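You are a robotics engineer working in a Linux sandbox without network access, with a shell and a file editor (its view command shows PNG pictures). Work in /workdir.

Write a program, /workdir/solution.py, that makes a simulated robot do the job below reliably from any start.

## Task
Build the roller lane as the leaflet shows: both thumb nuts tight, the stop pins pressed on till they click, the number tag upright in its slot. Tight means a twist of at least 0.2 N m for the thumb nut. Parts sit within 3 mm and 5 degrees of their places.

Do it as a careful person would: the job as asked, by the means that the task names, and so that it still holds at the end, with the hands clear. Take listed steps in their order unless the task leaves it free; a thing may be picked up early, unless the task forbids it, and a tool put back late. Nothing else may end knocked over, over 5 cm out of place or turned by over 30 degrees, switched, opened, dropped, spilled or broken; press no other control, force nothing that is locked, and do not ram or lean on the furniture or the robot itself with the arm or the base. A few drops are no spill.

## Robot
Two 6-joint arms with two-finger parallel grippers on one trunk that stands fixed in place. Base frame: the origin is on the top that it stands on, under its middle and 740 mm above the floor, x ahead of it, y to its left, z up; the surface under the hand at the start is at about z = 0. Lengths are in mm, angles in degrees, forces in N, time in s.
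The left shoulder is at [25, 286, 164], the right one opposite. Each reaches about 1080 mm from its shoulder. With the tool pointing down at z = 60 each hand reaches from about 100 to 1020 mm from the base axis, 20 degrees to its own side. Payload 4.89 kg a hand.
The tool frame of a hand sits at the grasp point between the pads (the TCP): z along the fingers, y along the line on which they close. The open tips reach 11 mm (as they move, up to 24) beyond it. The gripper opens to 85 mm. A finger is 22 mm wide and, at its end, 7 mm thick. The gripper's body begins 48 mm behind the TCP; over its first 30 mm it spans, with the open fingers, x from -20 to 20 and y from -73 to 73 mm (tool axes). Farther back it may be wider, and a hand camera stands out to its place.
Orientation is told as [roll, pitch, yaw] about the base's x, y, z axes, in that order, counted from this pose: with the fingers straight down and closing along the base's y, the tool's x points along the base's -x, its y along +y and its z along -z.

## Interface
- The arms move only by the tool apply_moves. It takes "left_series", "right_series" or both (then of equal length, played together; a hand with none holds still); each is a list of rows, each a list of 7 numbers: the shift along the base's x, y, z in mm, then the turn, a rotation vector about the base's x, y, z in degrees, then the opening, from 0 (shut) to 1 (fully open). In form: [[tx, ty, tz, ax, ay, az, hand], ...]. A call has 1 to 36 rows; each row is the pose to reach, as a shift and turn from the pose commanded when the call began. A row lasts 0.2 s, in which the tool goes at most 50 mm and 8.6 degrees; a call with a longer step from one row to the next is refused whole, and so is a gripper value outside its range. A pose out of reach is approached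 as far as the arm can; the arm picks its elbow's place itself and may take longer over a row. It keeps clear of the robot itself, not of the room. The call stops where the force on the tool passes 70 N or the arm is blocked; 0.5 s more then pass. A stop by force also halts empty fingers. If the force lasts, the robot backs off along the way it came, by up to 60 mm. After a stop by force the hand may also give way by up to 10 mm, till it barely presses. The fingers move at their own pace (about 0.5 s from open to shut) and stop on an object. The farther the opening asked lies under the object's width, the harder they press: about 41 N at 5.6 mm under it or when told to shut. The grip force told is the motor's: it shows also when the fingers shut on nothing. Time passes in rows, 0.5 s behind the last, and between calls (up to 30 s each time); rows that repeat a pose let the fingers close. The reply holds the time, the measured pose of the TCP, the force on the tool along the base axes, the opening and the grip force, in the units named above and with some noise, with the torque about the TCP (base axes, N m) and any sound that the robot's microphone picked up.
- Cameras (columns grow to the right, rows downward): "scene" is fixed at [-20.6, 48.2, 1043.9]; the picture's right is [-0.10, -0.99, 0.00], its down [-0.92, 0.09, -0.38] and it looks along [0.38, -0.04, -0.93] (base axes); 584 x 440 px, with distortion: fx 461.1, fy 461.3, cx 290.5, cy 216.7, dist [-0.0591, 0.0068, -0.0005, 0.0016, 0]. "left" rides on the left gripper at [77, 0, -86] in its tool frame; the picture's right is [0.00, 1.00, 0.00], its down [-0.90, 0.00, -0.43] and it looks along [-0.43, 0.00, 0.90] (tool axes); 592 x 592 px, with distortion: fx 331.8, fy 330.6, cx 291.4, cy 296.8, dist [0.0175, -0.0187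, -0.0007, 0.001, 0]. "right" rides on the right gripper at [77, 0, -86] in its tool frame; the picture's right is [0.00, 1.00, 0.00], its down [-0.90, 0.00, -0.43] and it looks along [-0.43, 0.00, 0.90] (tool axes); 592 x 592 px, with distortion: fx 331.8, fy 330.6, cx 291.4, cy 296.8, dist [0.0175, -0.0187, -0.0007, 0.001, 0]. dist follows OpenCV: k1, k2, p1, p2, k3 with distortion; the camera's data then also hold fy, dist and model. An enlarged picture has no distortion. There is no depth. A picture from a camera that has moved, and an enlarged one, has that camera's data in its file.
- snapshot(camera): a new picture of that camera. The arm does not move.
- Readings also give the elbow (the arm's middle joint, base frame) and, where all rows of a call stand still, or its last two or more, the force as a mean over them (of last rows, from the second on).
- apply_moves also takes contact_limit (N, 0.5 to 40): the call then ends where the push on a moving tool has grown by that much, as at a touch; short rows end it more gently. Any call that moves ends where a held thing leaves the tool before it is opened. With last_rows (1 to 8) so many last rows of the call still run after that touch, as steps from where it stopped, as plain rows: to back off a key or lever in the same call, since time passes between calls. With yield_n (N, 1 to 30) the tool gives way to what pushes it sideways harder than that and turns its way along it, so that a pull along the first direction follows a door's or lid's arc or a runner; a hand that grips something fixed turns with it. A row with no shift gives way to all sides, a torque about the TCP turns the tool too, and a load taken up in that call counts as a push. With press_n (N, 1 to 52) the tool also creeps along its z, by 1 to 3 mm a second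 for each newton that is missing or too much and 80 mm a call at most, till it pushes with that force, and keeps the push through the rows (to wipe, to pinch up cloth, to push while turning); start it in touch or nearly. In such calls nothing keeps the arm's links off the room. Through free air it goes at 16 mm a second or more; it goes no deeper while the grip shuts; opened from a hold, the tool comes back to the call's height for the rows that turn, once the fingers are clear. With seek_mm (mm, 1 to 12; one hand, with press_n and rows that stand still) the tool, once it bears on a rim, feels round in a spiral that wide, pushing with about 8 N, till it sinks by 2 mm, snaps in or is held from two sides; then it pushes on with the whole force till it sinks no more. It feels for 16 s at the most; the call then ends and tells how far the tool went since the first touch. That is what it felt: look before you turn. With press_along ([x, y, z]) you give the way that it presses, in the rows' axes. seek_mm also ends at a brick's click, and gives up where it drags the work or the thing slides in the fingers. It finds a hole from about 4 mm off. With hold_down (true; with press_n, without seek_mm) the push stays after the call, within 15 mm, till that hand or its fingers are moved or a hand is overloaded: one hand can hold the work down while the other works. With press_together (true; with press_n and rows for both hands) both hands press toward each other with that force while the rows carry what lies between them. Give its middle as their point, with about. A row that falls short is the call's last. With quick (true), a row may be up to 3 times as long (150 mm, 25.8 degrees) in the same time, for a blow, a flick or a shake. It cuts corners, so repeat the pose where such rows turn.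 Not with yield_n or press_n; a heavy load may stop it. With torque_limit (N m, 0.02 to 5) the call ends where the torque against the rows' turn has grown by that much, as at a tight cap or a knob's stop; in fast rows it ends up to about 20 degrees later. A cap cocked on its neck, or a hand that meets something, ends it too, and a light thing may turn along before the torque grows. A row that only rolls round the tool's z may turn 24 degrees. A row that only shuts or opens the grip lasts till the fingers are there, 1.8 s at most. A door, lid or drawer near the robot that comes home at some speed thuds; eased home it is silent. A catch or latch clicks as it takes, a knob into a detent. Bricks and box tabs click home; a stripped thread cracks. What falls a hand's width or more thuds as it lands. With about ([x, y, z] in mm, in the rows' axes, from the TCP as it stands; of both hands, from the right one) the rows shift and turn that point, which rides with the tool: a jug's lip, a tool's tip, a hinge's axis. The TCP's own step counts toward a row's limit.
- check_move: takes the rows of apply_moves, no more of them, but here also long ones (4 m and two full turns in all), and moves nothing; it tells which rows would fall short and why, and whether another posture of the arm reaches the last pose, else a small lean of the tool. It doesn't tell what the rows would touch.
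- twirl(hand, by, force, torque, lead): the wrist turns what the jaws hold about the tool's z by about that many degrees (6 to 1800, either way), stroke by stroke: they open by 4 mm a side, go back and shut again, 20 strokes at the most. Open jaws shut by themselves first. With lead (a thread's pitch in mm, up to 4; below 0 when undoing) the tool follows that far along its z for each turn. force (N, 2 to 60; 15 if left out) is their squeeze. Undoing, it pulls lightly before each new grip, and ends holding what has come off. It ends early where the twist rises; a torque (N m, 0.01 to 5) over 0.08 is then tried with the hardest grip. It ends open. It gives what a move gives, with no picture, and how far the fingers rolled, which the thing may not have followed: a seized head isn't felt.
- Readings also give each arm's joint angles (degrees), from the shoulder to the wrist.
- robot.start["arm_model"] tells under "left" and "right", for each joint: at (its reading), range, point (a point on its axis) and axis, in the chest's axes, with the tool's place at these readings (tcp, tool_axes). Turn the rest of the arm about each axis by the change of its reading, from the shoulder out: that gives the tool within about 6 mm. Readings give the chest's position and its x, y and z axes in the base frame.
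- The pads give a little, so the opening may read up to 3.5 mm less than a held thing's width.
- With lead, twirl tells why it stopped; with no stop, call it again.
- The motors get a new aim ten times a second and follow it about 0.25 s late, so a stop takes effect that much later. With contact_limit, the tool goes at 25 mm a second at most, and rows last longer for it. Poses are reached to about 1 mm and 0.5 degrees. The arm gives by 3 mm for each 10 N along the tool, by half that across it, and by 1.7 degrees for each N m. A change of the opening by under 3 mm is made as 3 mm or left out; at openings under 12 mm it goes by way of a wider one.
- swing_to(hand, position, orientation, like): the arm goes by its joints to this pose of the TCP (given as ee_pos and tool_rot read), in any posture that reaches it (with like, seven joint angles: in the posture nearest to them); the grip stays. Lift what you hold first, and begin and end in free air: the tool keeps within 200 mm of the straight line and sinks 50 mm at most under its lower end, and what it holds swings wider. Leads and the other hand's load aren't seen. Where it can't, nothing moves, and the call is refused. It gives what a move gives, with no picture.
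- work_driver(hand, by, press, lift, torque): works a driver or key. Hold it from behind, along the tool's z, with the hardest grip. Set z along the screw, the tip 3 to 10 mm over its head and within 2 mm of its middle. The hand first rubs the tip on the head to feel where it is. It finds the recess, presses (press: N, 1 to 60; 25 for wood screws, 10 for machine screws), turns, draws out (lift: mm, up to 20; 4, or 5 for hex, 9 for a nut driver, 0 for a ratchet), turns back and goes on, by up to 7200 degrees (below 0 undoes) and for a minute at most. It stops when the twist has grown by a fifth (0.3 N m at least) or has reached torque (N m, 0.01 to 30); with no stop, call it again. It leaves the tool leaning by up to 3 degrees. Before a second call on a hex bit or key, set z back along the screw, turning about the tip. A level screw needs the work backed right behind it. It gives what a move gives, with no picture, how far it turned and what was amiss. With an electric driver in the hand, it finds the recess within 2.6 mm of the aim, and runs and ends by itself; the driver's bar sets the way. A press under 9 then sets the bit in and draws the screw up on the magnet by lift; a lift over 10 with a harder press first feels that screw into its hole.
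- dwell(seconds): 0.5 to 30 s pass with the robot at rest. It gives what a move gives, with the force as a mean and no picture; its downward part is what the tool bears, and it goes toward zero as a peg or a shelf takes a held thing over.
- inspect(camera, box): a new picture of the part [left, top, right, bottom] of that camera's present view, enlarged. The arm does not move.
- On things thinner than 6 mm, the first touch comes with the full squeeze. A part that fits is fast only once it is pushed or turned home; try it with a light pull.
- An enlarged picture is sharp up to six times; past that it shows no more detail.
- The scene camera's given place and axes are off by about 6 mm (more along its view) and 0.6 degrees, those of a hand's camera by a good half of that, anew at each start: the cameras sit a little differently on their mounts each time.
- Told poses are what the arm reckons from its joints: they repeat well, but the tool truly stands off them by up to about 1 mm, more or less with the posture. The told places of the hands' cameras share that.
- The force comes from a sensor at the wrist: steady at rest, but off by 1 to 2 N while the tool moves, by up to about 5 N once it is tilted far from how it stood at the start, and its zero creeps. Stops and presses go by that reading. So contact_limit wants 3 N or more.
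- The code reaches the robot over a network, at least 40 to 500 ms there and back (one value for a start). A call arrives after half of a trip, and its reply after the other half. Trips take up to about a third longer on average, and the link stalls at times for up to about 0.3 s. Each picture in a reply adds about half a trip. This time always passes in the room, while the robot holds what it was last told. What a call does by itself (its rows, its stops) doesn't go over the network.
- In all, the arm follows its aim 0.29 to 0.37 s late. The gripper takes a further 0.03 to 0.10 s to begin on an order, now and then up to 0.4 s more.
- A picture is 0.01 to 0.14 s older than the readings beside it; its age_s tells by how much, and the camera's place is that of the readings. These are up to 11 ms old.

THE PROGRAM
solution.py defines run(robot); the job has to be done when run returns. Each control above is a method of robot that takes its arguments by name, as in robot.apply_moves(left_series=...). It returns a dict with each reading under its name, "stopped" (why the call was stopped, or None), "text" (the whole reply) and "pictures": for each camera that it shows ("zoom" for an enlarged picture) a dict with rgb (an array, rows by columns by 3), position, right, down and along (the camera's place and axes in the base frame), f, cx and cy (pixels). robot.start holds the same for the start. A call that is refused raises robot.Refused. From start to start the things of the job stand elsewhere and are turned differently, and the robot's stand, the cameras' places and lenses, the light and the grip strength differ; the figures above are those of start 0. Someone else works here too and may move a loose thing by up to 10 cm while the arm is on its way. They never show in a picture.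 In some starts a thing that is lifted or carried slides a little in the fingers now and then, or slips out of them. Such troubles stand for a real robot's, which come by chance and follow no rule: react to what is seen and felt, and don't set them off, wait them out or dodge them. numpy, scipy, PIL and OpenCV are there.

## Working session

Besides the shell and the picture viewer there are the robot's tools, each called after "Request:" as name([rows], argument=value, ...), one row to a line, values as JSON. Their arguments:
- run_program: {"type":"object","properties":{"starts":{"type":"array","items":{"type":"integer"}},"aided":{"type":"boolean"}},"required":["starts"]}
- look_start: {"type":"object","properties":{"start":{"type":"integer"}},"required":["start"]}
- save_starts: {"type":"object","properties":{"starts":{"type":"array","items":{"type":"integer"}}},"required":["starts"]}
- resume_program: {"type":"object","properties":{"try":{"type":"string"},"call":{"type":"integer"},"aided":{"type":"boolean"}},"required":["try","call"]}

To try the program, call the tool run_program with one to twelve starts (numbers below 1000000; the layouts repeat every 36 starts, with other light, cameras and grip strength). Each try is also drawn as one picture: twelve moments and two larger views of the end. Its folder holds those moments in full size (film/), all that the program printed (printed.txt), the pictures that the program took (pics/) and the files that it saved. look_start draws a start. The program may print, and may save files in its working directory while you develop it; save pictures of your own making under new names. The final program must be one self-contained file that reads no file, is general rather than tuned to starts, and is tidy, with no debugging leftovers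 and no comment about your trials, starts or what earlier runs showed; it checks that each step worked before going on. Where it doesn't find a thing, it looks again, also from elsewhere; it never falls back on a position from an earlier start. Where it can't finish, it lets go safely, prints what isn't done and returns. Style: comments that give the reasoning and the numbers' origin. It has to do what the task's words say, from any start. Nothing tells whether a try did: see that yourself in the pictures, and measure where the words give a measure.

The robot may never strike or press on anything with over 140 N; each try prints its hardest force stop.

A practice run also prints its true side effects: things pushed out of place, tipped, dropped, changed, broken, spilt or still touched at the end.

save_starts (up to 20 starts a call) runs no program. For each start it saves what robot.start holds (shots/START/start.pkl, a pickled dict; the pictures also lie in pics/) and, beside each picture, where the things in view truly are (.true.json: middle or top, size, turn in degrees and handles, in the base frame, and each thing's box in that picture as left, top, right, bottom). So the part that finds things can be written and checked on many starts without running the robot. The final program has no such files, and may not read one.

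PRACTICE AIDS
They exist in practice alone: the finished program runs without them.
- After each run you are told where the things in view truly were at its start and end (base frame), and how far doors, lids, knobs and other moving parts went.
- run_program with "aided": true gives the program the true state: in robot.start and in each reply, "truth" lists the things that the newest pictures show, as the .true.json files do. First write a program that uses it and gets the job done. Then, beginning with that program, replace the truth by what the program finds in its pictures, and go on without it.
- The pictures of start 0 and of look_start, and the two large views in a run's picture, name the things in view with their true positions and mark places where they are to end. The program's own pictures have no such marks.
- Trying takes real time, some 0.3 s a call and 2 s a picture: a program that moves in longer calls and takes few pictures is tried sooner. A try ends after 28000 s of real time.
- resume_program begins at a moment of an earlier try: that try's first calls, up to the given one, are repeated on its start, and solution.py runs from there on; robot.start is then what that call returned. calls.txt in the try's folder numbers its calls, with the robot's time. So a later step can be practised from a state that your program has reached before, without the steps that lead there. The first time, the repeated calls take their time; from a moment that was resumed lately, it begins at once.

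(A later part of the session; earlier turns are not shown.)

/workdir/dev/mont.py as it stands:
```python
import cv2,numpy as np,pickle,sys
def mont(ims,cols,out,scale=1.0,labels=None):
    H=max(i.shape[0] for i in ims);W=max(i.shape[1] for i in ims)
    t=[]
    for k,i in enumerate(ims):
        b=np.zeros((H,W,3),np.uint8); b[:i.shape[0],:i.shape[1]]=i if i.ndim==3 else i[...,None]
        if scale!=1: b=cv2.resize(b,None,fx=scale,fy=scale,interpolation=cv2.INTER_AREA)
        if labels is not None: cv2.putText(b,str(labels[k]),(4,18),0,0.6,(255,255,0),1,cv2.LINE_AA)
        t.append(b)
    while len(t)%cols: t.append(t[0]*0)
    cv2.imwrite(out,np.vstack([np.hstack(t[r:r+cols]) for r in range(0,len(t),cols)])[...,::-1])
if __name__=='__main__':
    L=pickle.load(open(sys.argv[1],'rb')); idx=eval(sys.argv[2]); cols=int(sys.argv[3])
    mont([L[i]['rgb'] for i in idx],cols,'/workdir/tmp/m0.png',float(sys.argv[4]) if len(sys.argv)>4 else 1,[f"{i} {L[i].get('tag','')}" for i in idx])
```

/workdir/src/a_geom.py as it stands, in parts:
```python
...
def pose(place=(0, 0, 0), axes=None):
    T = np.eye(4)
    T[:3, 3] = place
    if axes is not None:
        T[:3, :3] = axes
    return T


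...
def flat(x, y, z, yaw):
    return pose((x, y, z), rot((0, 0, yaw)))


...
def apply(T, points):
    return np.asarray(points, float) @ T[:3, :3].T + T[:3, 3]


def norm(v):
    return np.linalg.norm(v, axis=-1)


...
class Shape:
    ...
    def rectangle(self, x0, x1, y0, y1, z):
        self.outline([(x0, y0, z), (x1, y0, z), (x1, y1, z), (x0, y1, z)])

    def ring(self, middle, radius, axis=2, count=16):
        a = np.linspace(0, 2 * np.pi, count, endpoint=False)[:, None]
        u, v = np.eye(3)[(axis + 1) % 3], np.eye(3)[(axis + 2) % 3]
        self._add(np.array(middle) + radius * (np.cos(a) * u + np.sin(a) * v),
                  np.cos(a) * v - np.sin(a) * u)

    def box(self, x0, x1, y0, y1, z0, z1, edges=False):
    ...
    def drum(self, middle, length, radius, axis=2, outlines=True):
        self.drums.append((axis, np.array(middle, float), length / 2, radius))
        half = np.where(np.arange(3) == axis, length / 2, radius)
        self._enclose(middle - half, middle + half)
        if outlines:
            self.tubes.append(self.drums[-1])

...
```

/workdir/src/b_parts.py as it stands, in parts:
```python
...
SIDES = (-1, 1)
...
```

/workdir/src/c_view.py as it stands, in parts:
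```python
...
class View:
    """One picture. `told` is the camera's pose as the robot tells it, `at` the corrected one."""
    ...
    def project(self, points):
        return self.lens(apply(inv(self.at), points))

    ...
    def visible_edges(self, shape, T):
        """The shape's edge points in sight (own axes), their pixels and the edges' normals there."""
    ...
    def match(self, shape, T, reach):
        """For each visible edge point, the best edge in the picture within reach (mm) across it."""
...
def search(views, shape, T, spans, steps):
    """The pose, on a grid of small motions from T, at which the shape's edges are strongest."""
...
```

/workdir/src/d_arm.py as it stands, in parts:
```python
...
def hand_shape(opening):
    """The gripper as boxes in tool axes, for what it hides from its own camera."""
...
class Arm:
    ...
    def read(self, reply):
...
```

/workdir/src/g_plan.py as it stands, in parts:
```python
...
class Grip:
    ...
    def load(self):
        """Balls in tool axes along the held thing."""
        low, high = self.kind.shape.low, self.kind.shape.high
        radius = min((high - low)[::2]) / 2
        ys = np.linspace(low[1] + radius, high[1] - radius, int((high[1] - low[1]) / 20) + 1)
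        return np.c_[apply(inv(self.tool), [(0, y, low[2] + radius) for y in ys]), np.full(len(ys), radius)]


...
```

View /workdir/runs/014_start0/film.png

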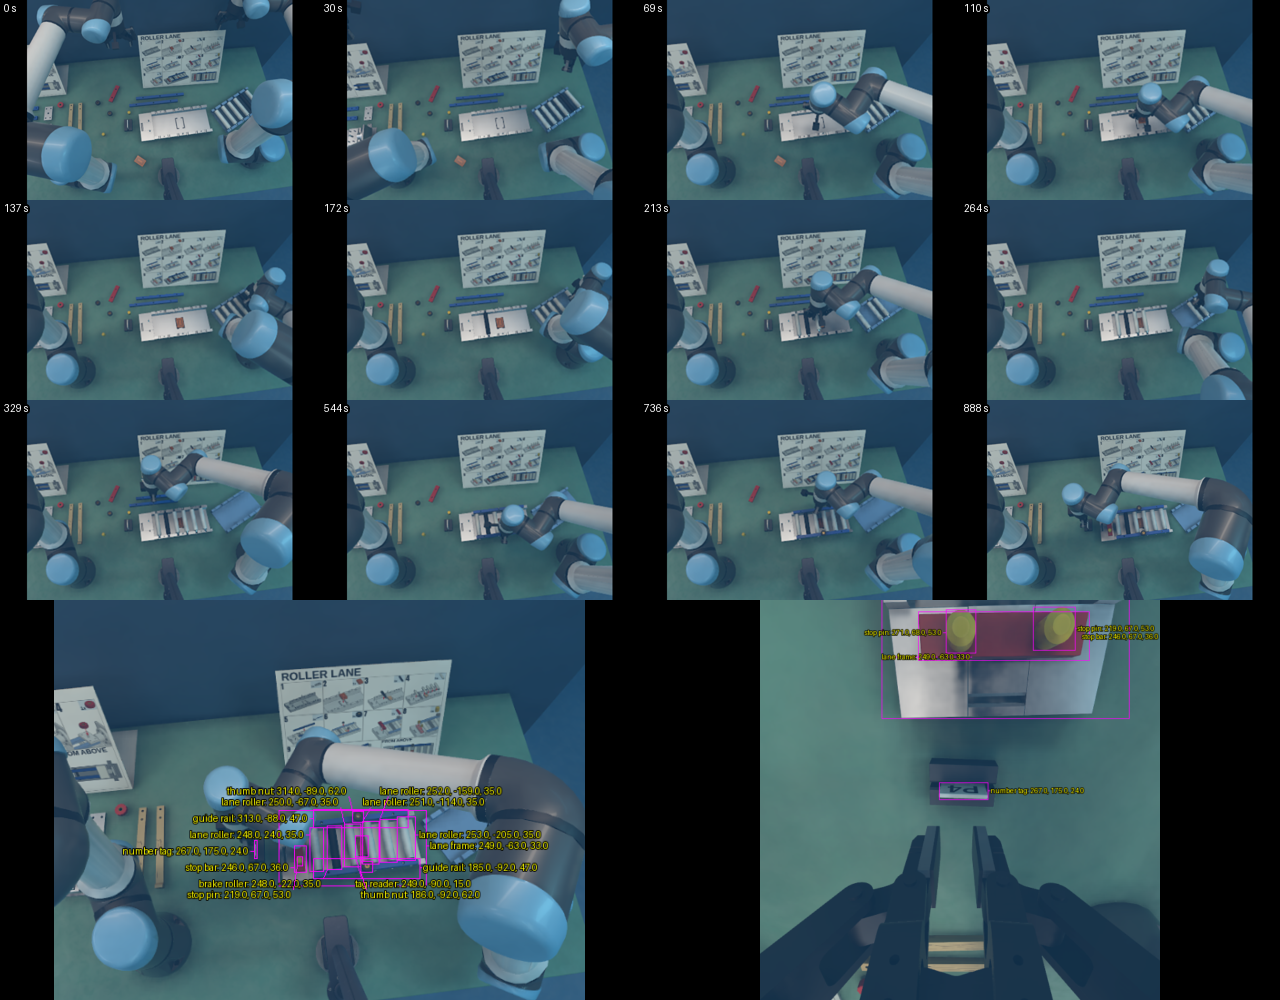

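```bash
cd /workdir && cat > dev/ov.py <<'E'
# python3 dev/ov.py run "[idx]" cols scale [crop x0,y0,x1,y1] [raw]
import sys,pickle,cv2,numpy as np
sys.path.insert(0,'/workdir/dev')
from mont import mont
L=pickle.load(open(f'/workdir/runs/{sys.argv[1]}/log.pkl','rb')); idx=eval(sys.argv[2]); cols=int(sys.argv[3]); sc=float(sys.argv[4])
crop=eval(sys.argv[5]) if len(sys.argv)>5 else (0,0,592,592); raw=len(sys.argv)>6
ims=[]
for i in idx:
    p=L[i]; im=cv2.imdecode(p['rgb'],1)[crop[1]:crop[3],crop[0]:crop[2]]
    im=(np.clip(im/np.percentile(im,99.5),0,1)**0.75*255).astype(np.uint8)
    im=cv2.resize(im,None,fx=sc,fy=sc,interpolation=cv2.INTER_CUBIC if sc>1 else cv2.INTER_AREA)
    last={f[0]:f for f in p['fits']}
    for k,f in enumerate(() if raw else last.values()):
        for u in (f[3]-crop[:2]+.5)*sc-.5: cv2.circle(im,tuple(int(x) for x in (u*16).round()),12,(255,0,0) if f[0]=='frame' else (255,0,255),-1,cv2.LINE_8,4)
    ims.append(im)
mont(ims,cols,'/workdir/tmp/m0.png',1,[f"{i} {L[i]['tag']} "+' '.join('%.2f'%f[2] for f in L[i]['fits']) for i in idx])
E
python3 dev/ov.py 014_start0 "[12,13,15,16,28,30,31,32,34,37,38,41]" 4 1.2 "(150,150,450,450)"; cat runs/014_start0/calls.txt | sed -n '270,276p' | cut -c1-400
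```

```text
270 416.9 s apply_moves
271 418.0 s apply_moves
272 420.6 s apply_moves
273 483.7 s twirl
274 544.2 s twirl
275 577.7 s twirl
276 579.2 s apply_moves
```

View /workdir/tmp/m0.png

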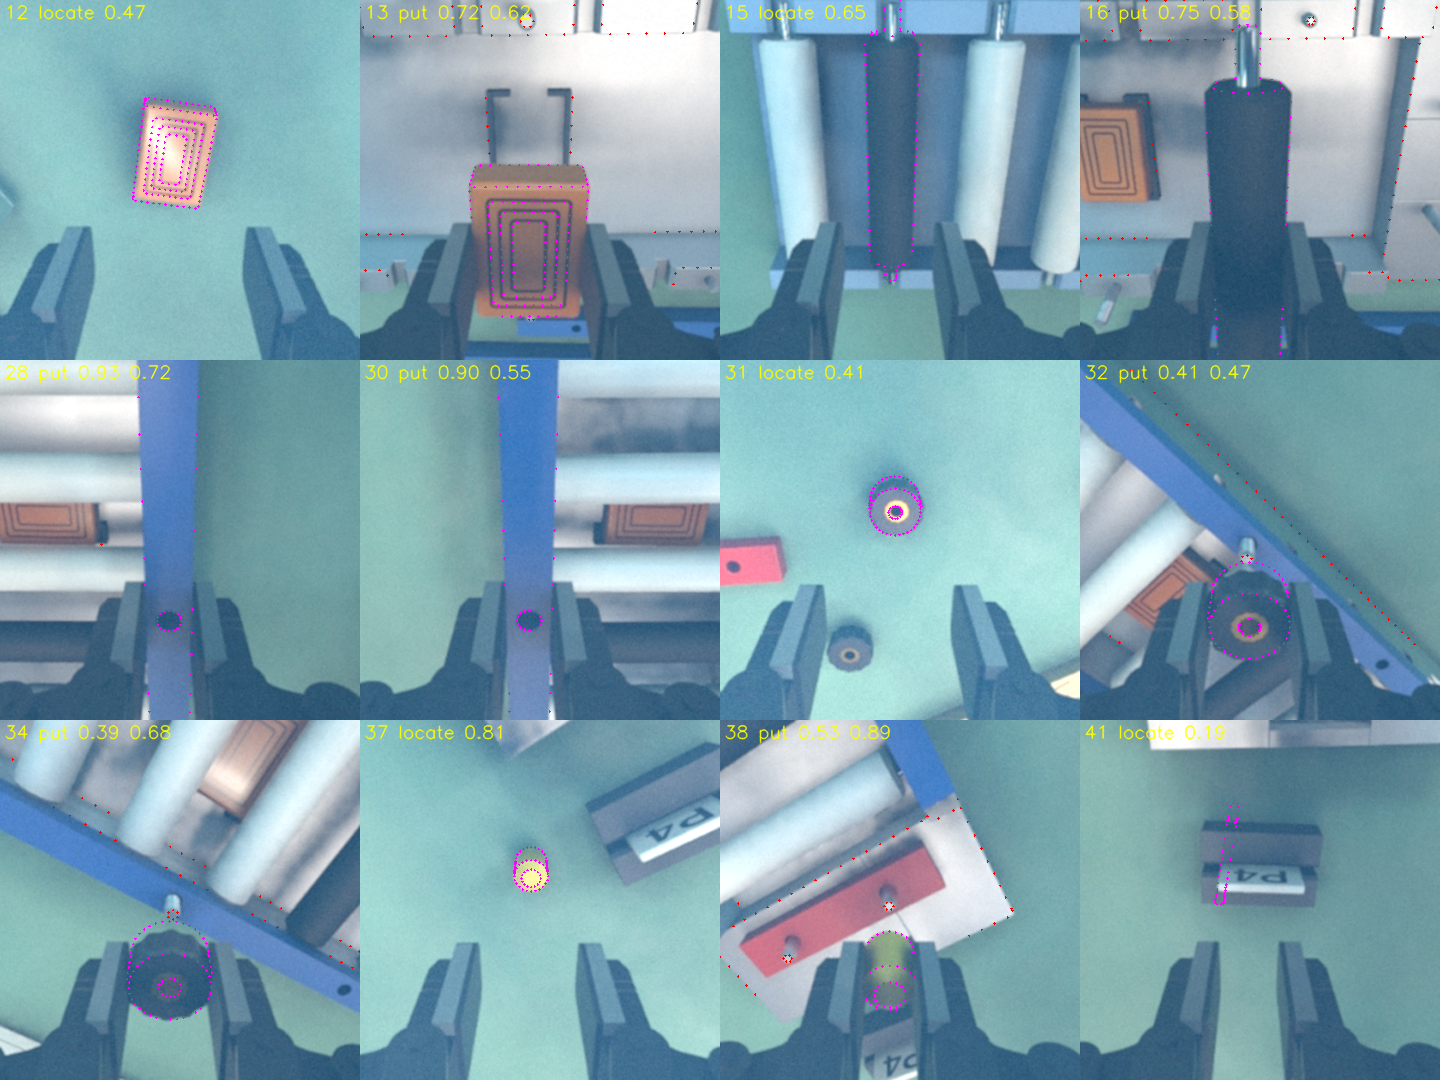

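```bash
cd /workdir && python3 - <<'E'
import pickle,cv2,sys,numpy as np
sys.path.insert(0,'dev')
from mont import mont
L=pickle.load(open('runs/014_start0/log.pkl','rb'))
def crop(i,cx,cy,h):
    im=cv2.imdecode(L[i]['rgb'],1)[cy-h:cy+h,cx-h:cx+h].astype(float); lo=np.percentile(im,0.5,axis=(0,1))
    im=(np.clip((im-lo)/(np.percentile(im,99.5)-lo),0,1)**0.6*255).astype(np.uint8)
    return cv2.resize(im,(350,350),interpolation=cv2.INTER_CUBIC)
ims=[crop(13,291,350,75),crop(32,291,355,55),crop(34,291,355,55),crop(38,291,355,45)]
M=pickle.load(open('runs/005_start0/log.pkl','rb'))
print([(i,p.get('tag')) for i,p in enumerate(M)])
for i,p in enumerate(M):
    if p.get('tag') in('nut','pin','tag'):
        im=p['rgb'].astype(float); lo=np.percentile(im,0.5,axis=(0,1)); ims.append(cv2.resize((np.clip((im-lo)/(np.percentile(im,99.5)-lo),0,1)**0.6*255).astype(np.uint8),(350,350),interpolation=cv2.INTER_AREA))
mont(ims,4,'tmp/m0.png')
M=pickle.load(open('runs/006_start0/log.pkl','rb'))
print([(i,p.get('tag')) for i,p in enumerate(M)])
E
```

```text
[(0, 'frame'), (1, 'frame'), (2, 'frame'), (3, 'frame'), (4, 'frame'), (5, 'frame'), (6, 'frame'), (7, 'frame'), (8, 'frame'), (9, 'frame'), (10, 'frame'), (11, 'frame'), (12, 'frame'), (13, 'frame'), (14, 'frame'), (15, 'frame'), (16, 'fz'), (17, 'fz'), (18, 'fz'), (19, 'fz'), (20, 'nut'), (21, 'nut'), (22, 'nut'), (23, 'nut'), (24, 'pin'), (25, 'pin'), (26, 'tag'), (27, 'tag'), (28, 'bar'), (29, 'bar'), (30, 'rail'), (31, 'rail'), (32, 'tray'), (33, 'tray'), (34, 'tray')]
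[(0, 'post'), (1, 'post'), (2, 'post'), (3, 'post'), (4, 'post'), (5, 'post'), (6, 'stud'), (7, 'stud'), (8, 'stud'), (9, 'peg'), (10, 'peg'), (11, 'peg'), (12, 'notch'), (13, 'notch'), (14, 'notch'), (15, 'pocket'), (16, 'pocket'), (17, 'pocket'), (18, 'slot'), (19, 'slot'), (20, 'slot'), (21, 'railmid'), (22, 'railmid'), (23, 'railend'), (24, 'railend'), (25, 'bar'), (26, 'bar'), (27, 'nut'), (28, 'nut'), (29, 'pin'), (30, 'pin'), (31, 'tag'), (32, 'tag'), (33, 'reader'), (34, 'reader'), (35, 'op1'), (36, 'op0.7'), (37, 'op0.5'), (38, 'op0.4'), (39, 'op0.3'), (40, 'op0.2'), (41, 'op0.1'), (42, 'op0'), (43, 'rollend'), (44, 'rollend'), (45, 'rollend'), (46, 'rollend'), (47, 'grip'), (48, 'grip'), (49, 'grip'), (50, 'grip')]
```

View /workdir/tmp/m0.png

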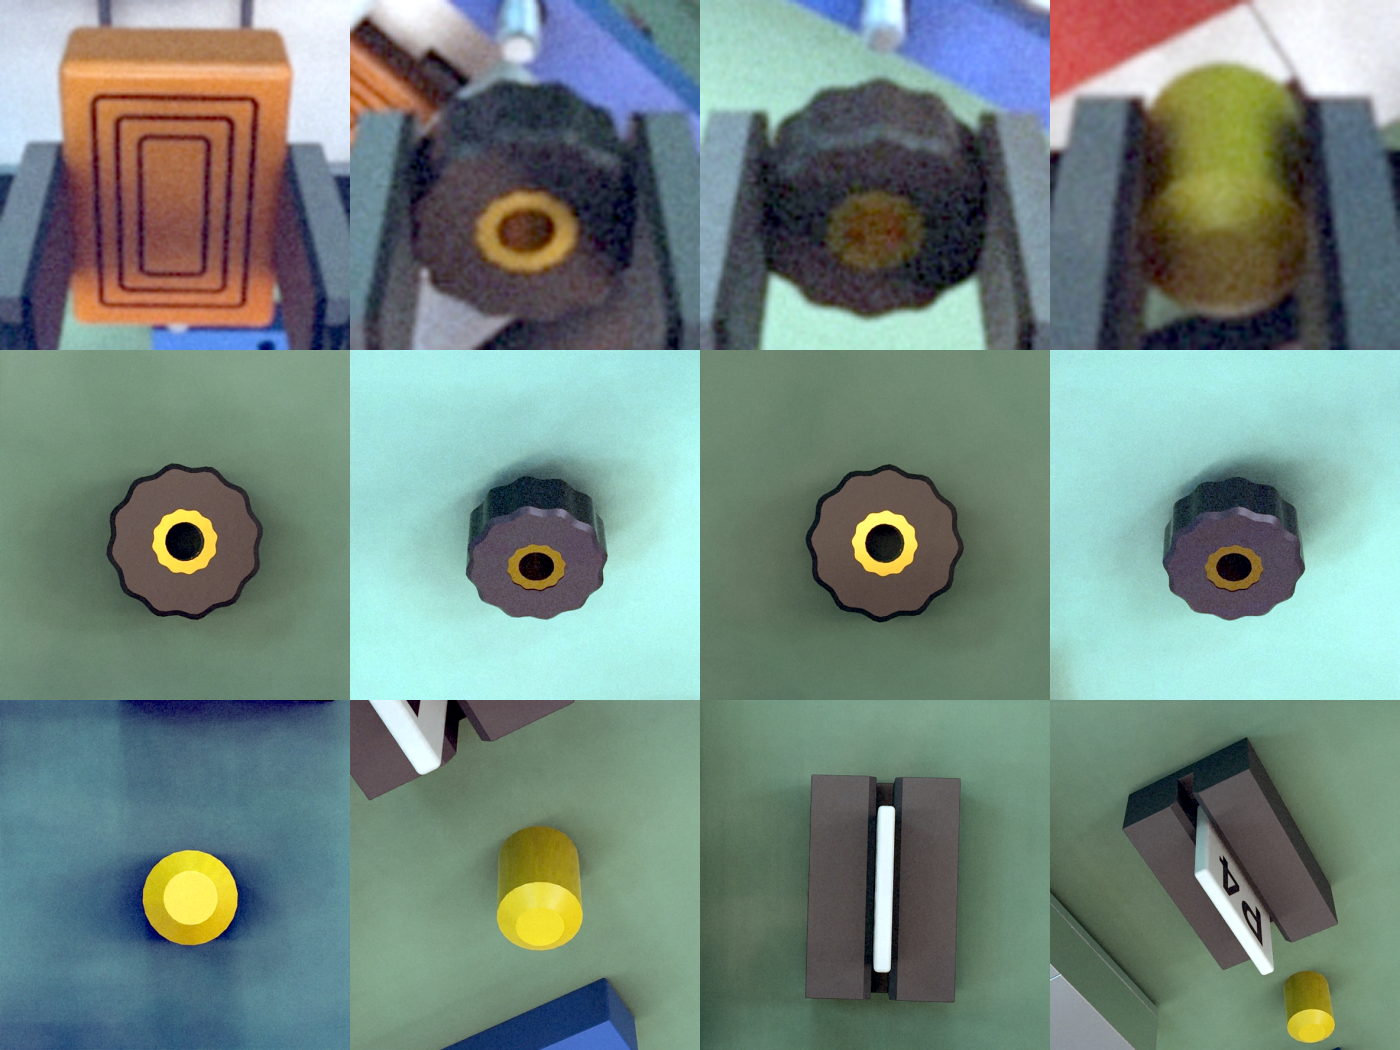

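```bash
cd /workdir && cat > dev/dims2.py <<'E'
exec(open('/workdir/dev/lib.py').read())
from scipy.optimize import least_squares
T5,M5,*_=pickle.load(open('/workdir/dev/dims.pkl','rb')); Z=T5[2,3]; print('table',Z)
L5=pickle.load(open('/workdir/runs/005_start0/log.pkl','rb')); L6=pickle.load(open('/workdir/runs/006_start0/log.pkl','rb'))
print([ (L5[i]['cx'],L5[i]['f'],np.round(L5[i]['along'],3)) for i in (0,1)])
def V(p): return View(p,M5,[(hand_shape(85),pose(*p['cmd']))])
def fixed(s): s._fractions=lambda l:(np.arange(8)[:,None]+.5)/8; return s
def reader(d):
    s=fixed(Shape(3)); s.rectangle(-d.a,d.a,-d.b,d.b,d.zt); s.rectangle(-d.a0,d.a0,-d.b0,d.b0,0.5); s.box(-16,16,-24,24,0,14)
    for x,y in((d.x1,d.y1),(d.x2,d.y2),(d.x3,d.y3)): s.rectangle(-x,x,-y,y,d.z)
    return s
def nut(d):
    s=fixed(Shape(3)); s.drum((0,0,8),15,11.5,outlines=False); s.ring((0,0,d.z0),d.r,count=36); s.ring((0,0,d.z1),d.r,count=36); s.ring((0,0,17),d.rb); s.ring((0,0,17),d.rh); return s
def pin(d):
    s=fixed(Shape(3)); s.drum((0,0,9),18,7.7,outlines=False); s.ring((0,0,d.z0),d.r,count=36); s.ring((0,0,d.z1),d.r,count=36); s.ring((0,0,22),d.rb); return s
def holder(d):
    s=fixed(Shape(3))
    for g in SIDES: s.rectangle(g*d.i,g*d.a,-d.b,d.b,d.z); s.box(g*5,g*18,-28,28,0,15)
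    s.rectangle(-d.a,d.a,-d.b,d.b,0); s.box(-1.8,1.8,-19,19,6,41); s.rectangle(-d.t+d.ox,d.t+d.ox,-d.w+d.oy,d.w+d.oy,d.zt)
    return s
ims=[]
def go(name,make,D,pics,xy,yaw,loose):
    views=[V(p) for p in pics]; keys=list(D); mk=lambda p:make(type('D',(),dict(zip(keys,p))))
    p=np.array([D[k] for k in keys],float); S=mk(p)
    Ts=[search([v],S,flat(*xy,Z,yaw),(4,4,0,0,0,3 if yaw else 0),(.4,.4,1,1,1,1))[0] for v in views]
    n=len(p); p=np.r_[p,np.zeros(3*len(views))]; p0=p.copy()
    for reach in loose:
        S=mk(p[:n]); ms=[]
        for k,(v,T) in enumerate(zip(views,Ts)):
            e=p[n+3*k:n+3*k+3]; pt,px,nr,w,pm=v.match(S,T@flat(e[0],e[1],0,e[2]),reach); ms.append((np.array([np.argmin(norm(S.points-q)) for q in pt]),px,nr,w,pm))
        def res(p):
            P=mk(p[:n]).points; out=[]
            for k,(v,T,(ids,px,nr,w,pm)) in enumerate(zip(views,Ts,ms)):
                e=p[n+3*k:n+3*k+3]; r=((v.project(apply(T@flat(e[0],e[1],0,e[2]),P[ids]))-px)*nr).sum(1)/pm/(reach/4); out.append(np.sqrt(w)*np.sign(r)*np.sqrt(np.log1p(r*r)))
            return np.concatenate(out+[(p-p0)/3])
        p=least_squares(res,p,max_nfev=8).x
    print(name,{k:round(float(x),2) for k,x in zip(keys,p)})
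    for k,(v,T) in enumerate(zip(views,Ts)):
        e=p[n+3*k:n+3*k+3]; im=v.rgb.copy(); px=v.visible_edges(mk(p[:n]),T@flat(e[0],e[1],0,e[2]))[1]
        for u in px: cv2.circle(im,tuple(int(x) for x in u.round()),1,(255,0,0),-1)
        c=px.mean(0).astype(int); h=int(np.ptp(px,axis=0).max()*.6); im=im[max(c[1]-h,0):c[1]+h,max(c[0]-h,0):c[0]+h]; ims.append(cv2.resize(im,(330,330),interpolation=cv2.INTER_AREA))
go('reader',reader,dict(a=16.6,b=24.6,zt=14,a0=17,b0=25,x1=12,y1=20,x2=8.5,y2=16.5,x3=5,y3=13,z=15),[L6[33],L6[34]],(83,128),-38,(1.5,1,1,.6,.6))
go('nut',nut,dict(z0=2,z1=15,r=12.6,rb=5.2,rh=3),[L5[20],L5[21],L6[27],L6[28]],(341,269),0,(2,1.5,1,.8,.8))
go('pin',pin,dict(z0=0,z1=19,r=8,rb=4.5),[L5[24],L5[25],L6[29],L6[30]],(334,167),0,(1.5,1,.6,.6))
go('holder',holder,dict(i=4.5,a=20,b=30,z=18,t=2,w=20,zt=42,ox=0,oy=0),[L5[26],L5[27],L6[31],L6[32]],(267,175),88,(4,3,2,1.5,1,.8))
mont(ims,4,'/workdir/tmp/m0.png')
E
python3 dev/dims2.py
```

```text
table 0.7399445258644054
[(291.4, 331.8, array([-0.001,  0.004, -1.   ])), (290.4, 496.4, array([-0.001,  0.004, -1.   ]))]
reader {'a': 16.47, 'b': 24.39, 'zt': 12.98, 'a0': 17.31, 'b0': 25.51, 'x1': 11.79, 'y1': 19.8, 'x2': 8.45, 'y2': 16.46, 'x3': 5.11, 'y3': 13.13, 'z': 14.26}Traceback (most recent call last):
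  File "/workdir/dev/dims2.py", line 43, in <module>
    go('nut',nut,dict(z0=2,z1=15,r=12.6,rb=5.2,rh=3),[L5[20],L5[21],L6[27],L6[28]],(341,269),0,(2,1.5,1,.8,.8))
    ~~^^^^^^^^^^^^^^^^^^^^^^^^^^^^^^^^^^^^^^^^^^^^^^^^^^^^^^^^^^^^^^^^^^^^^^^^^^^^^^^^^^^^^^^^^^^^^^^^^^^^^^^^^
  File "/workdir/dev/dims2.py", line 36, in go
    p=least_squares(res,p,max_nfev=8).x
      ~~~~~~~~~~~~~^^^^^^^^^^^^^^^^^^
    return func(*args, **kwargs)
    vector_fun = VectorFunction(
        fun_wrapped,
    ...<6 lines>...
        workers=workers
    )
    self._update_fun()
    ~~~~~~~~~~~~~~~~^^
    self.f = self.fun_wrapped(xp_copy(self.x))
             ~~~~~~~~~~~~~~~~^^^^^^^^^^^^^^^^^
    return np.atleast_1d(self.fun(x))
                         ~~~~~~~~^^^
    return self.f(x, *self.args, **self.kwargs)
           ~~~~~~^^^^^^^^^^^^^^^^^^^^^^^^^^^^^^
  File "/workdir/dev/dims2.py", line 34, in res
    e=p[n+3*k:n+3*k+3]; r=((v.project(apply(T@flat(e[0],e[1],0,e[2]),P[ids]))-px)*nr).sum(1)/pm/(reach/4); out.append(np.sqrt(w)*np.sign(r)*np.sqrt(np.log1p(r*r)))
                                                                     ~^^^^^
IndexError: arrays used as indices must be of integer (or boolean) type
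```

View /workdir/tmp/m0.png

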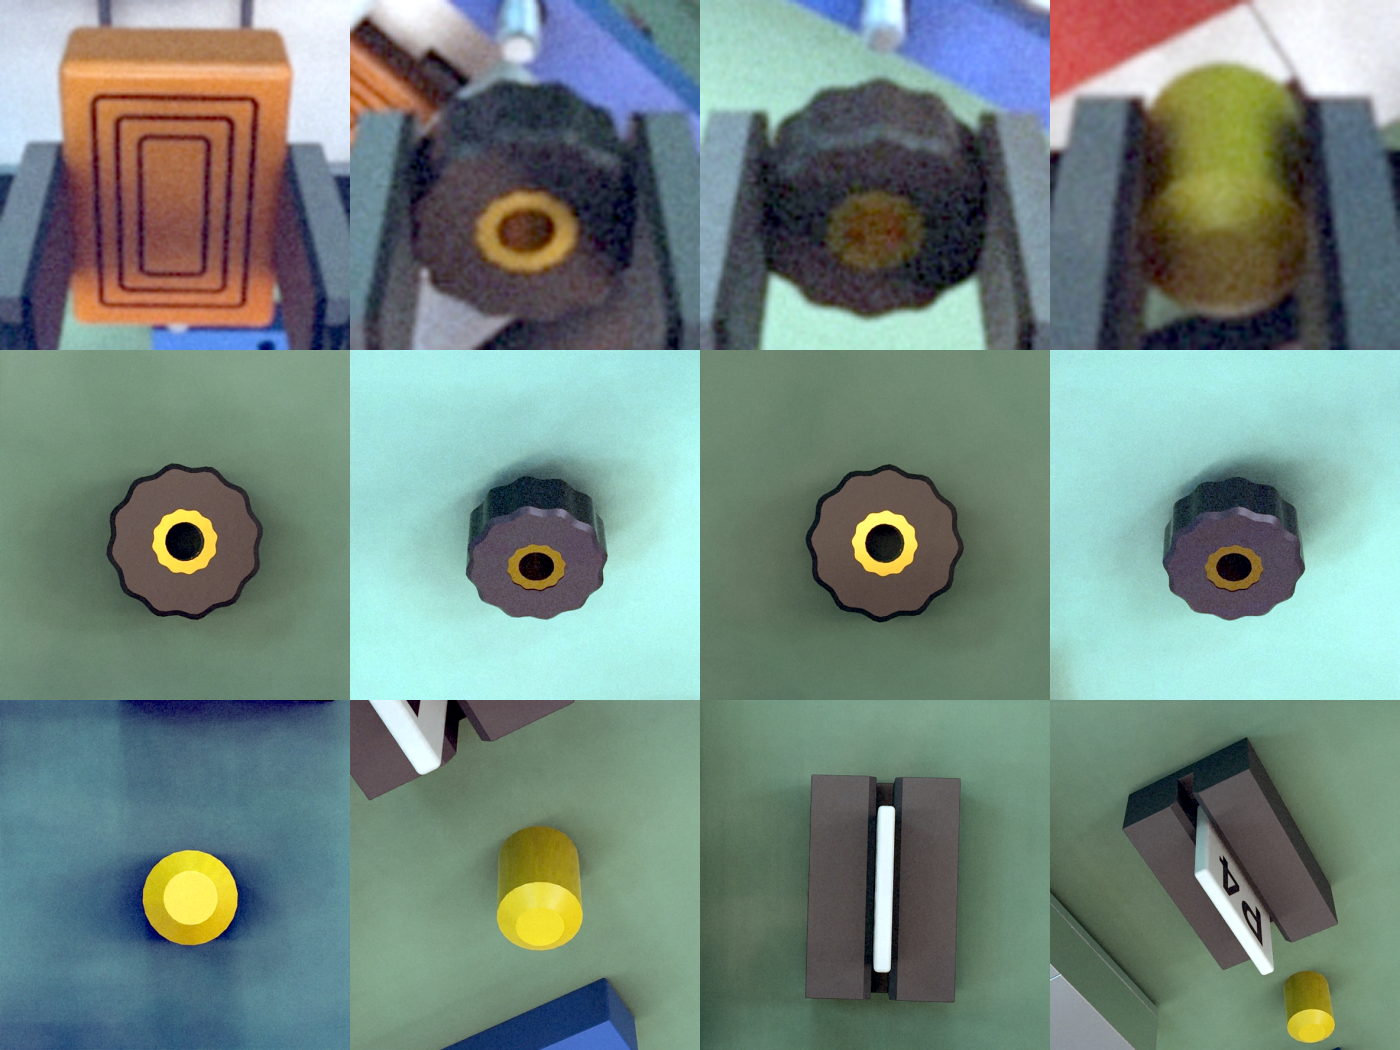

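```bash
cd /workdir && sed -i 's/^def V(p).*/def V(p): return View(p,M5)/; s/for q in pt\]),px/for q in pt],int),px/' dev/dims2.py && sed -i 's/^    Ts=\[search(\[v\],S,flat(\*xy,Z,yaw)/    print([v.project(np.array([*xy,10.])).round() for v in views]); Ts=[search([v],S,flat(*xy,Z,yaw)/' dev/dims2.py && python3 dev/dims2.py 2>&1 | tail -20; grep -n "nut" dev/e2.py | cut -c1-300
```

```text
table 0.7399445258644054
[(291.4, 331.8, array([-0.001,  0.004, -1.   ])), (290.4, 496.4, array([-0.001,  0.004, -1.   ]))]
[array([345., 320.]), array([360., 338.])]
reader {'a': 16.47, 'b': 24.39, 'zt': 12.98, 'a0': 17.31, 'b0': 25.51, 'x1': 11.79, 'y1': 19.8, 'x2': 8.45, 'y2': 16.46, 'x3': 5.11, 'y3': 13.13, 'z': 14.26}
[array([301., 313.]), array([301., 323.]), array([-239., -306.]), array([  53., -475.])]
nut {'z0': 2.71, 'z1': 16.35, 'r': 12.8, 'rb': 5.33, 'rh': 3.29}
Traceback (most recent call last):
  File "/workdir/dev/dims2.py", line 43, in <module>
    go('nut',nut,dict(z0=2,z1=15,r=12.6,rb=5.2,rh=3),[L5[20],L5[21],L6[27],L6[28]],(341,269),0,(2,1.5,1,.8,.8))
    ~~^^^^^^^^^^^^^^^^^^^^^^^^^^^^^^^^^^^^^^^^^^^^^^^^^^^^^^^^^^^^^^^^^^^^^^^^^^^^^^^^^^^^^^^^^^^^^^^^^^^^^^^^^
  File "/workdir/dev/dims2.py", line 41, in go
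    c=px.mean(0).astype(int); h=int(np.ptp(px,axis=0).max()*.6); im=im[max(c[1]-h,0):c[1]+h,max(c[0]-h,0):c[0]+h]; ims.append(cv2.resize(im,(330,330),interpolation=cv2.INTER_AREA))
                                    ~~~~~~^^^^^^^^^^^
ValueError: zero-size array to reduction operation maximum which has no identity
10:    for t,n,z in (((376,35,14),'railmid',6),((376,127,14),'railend',6),((454,244,12),'bar',3.5),((407,333,9),'nut',6),((334,167,11),'pin',6),((267,175,24),'tag',4.5)):
```

```bash
cd /workdir && sed -i 's/\[L5\[20\],L5\[21\],L6\[27\],L6\[28\]\],(341,269)/[L5[22],L5[23],L6[27],L6[28]],(407,333)/' dev/dims2.py && python3 dev/dims2.py 2>&1 | grep -v array | tail -20
```

```text
table 0.7399445258644054
reader {'a': 16.47, 'b': 24.39, 'zt': 12.98, 'a0': 17.31, 'b0': 25.51, 'x1': 11.79, 'y1': 19.8, 'x2': 8.45, 'y2': 16.46, 'x3': 5.11, 'y3': 13.13, 'z': 14.26}
nut {'z0': 1.96, 'z1': 16.39, 'r': 13.15, 'rb': 5.31, 'rh': 3.3}
pin {'z0': -0.08, 'z1': 18.96, 'r': 8.04, 'rb': 4.49}
holder {'i': 4.48, 'a': 19.96, 'b': 29.96, 'z': 19.9, 't': 2.03, 'w': 19.99, 'zt': 41.42, 'ox': -0.01, 'oy': -0.08}
```

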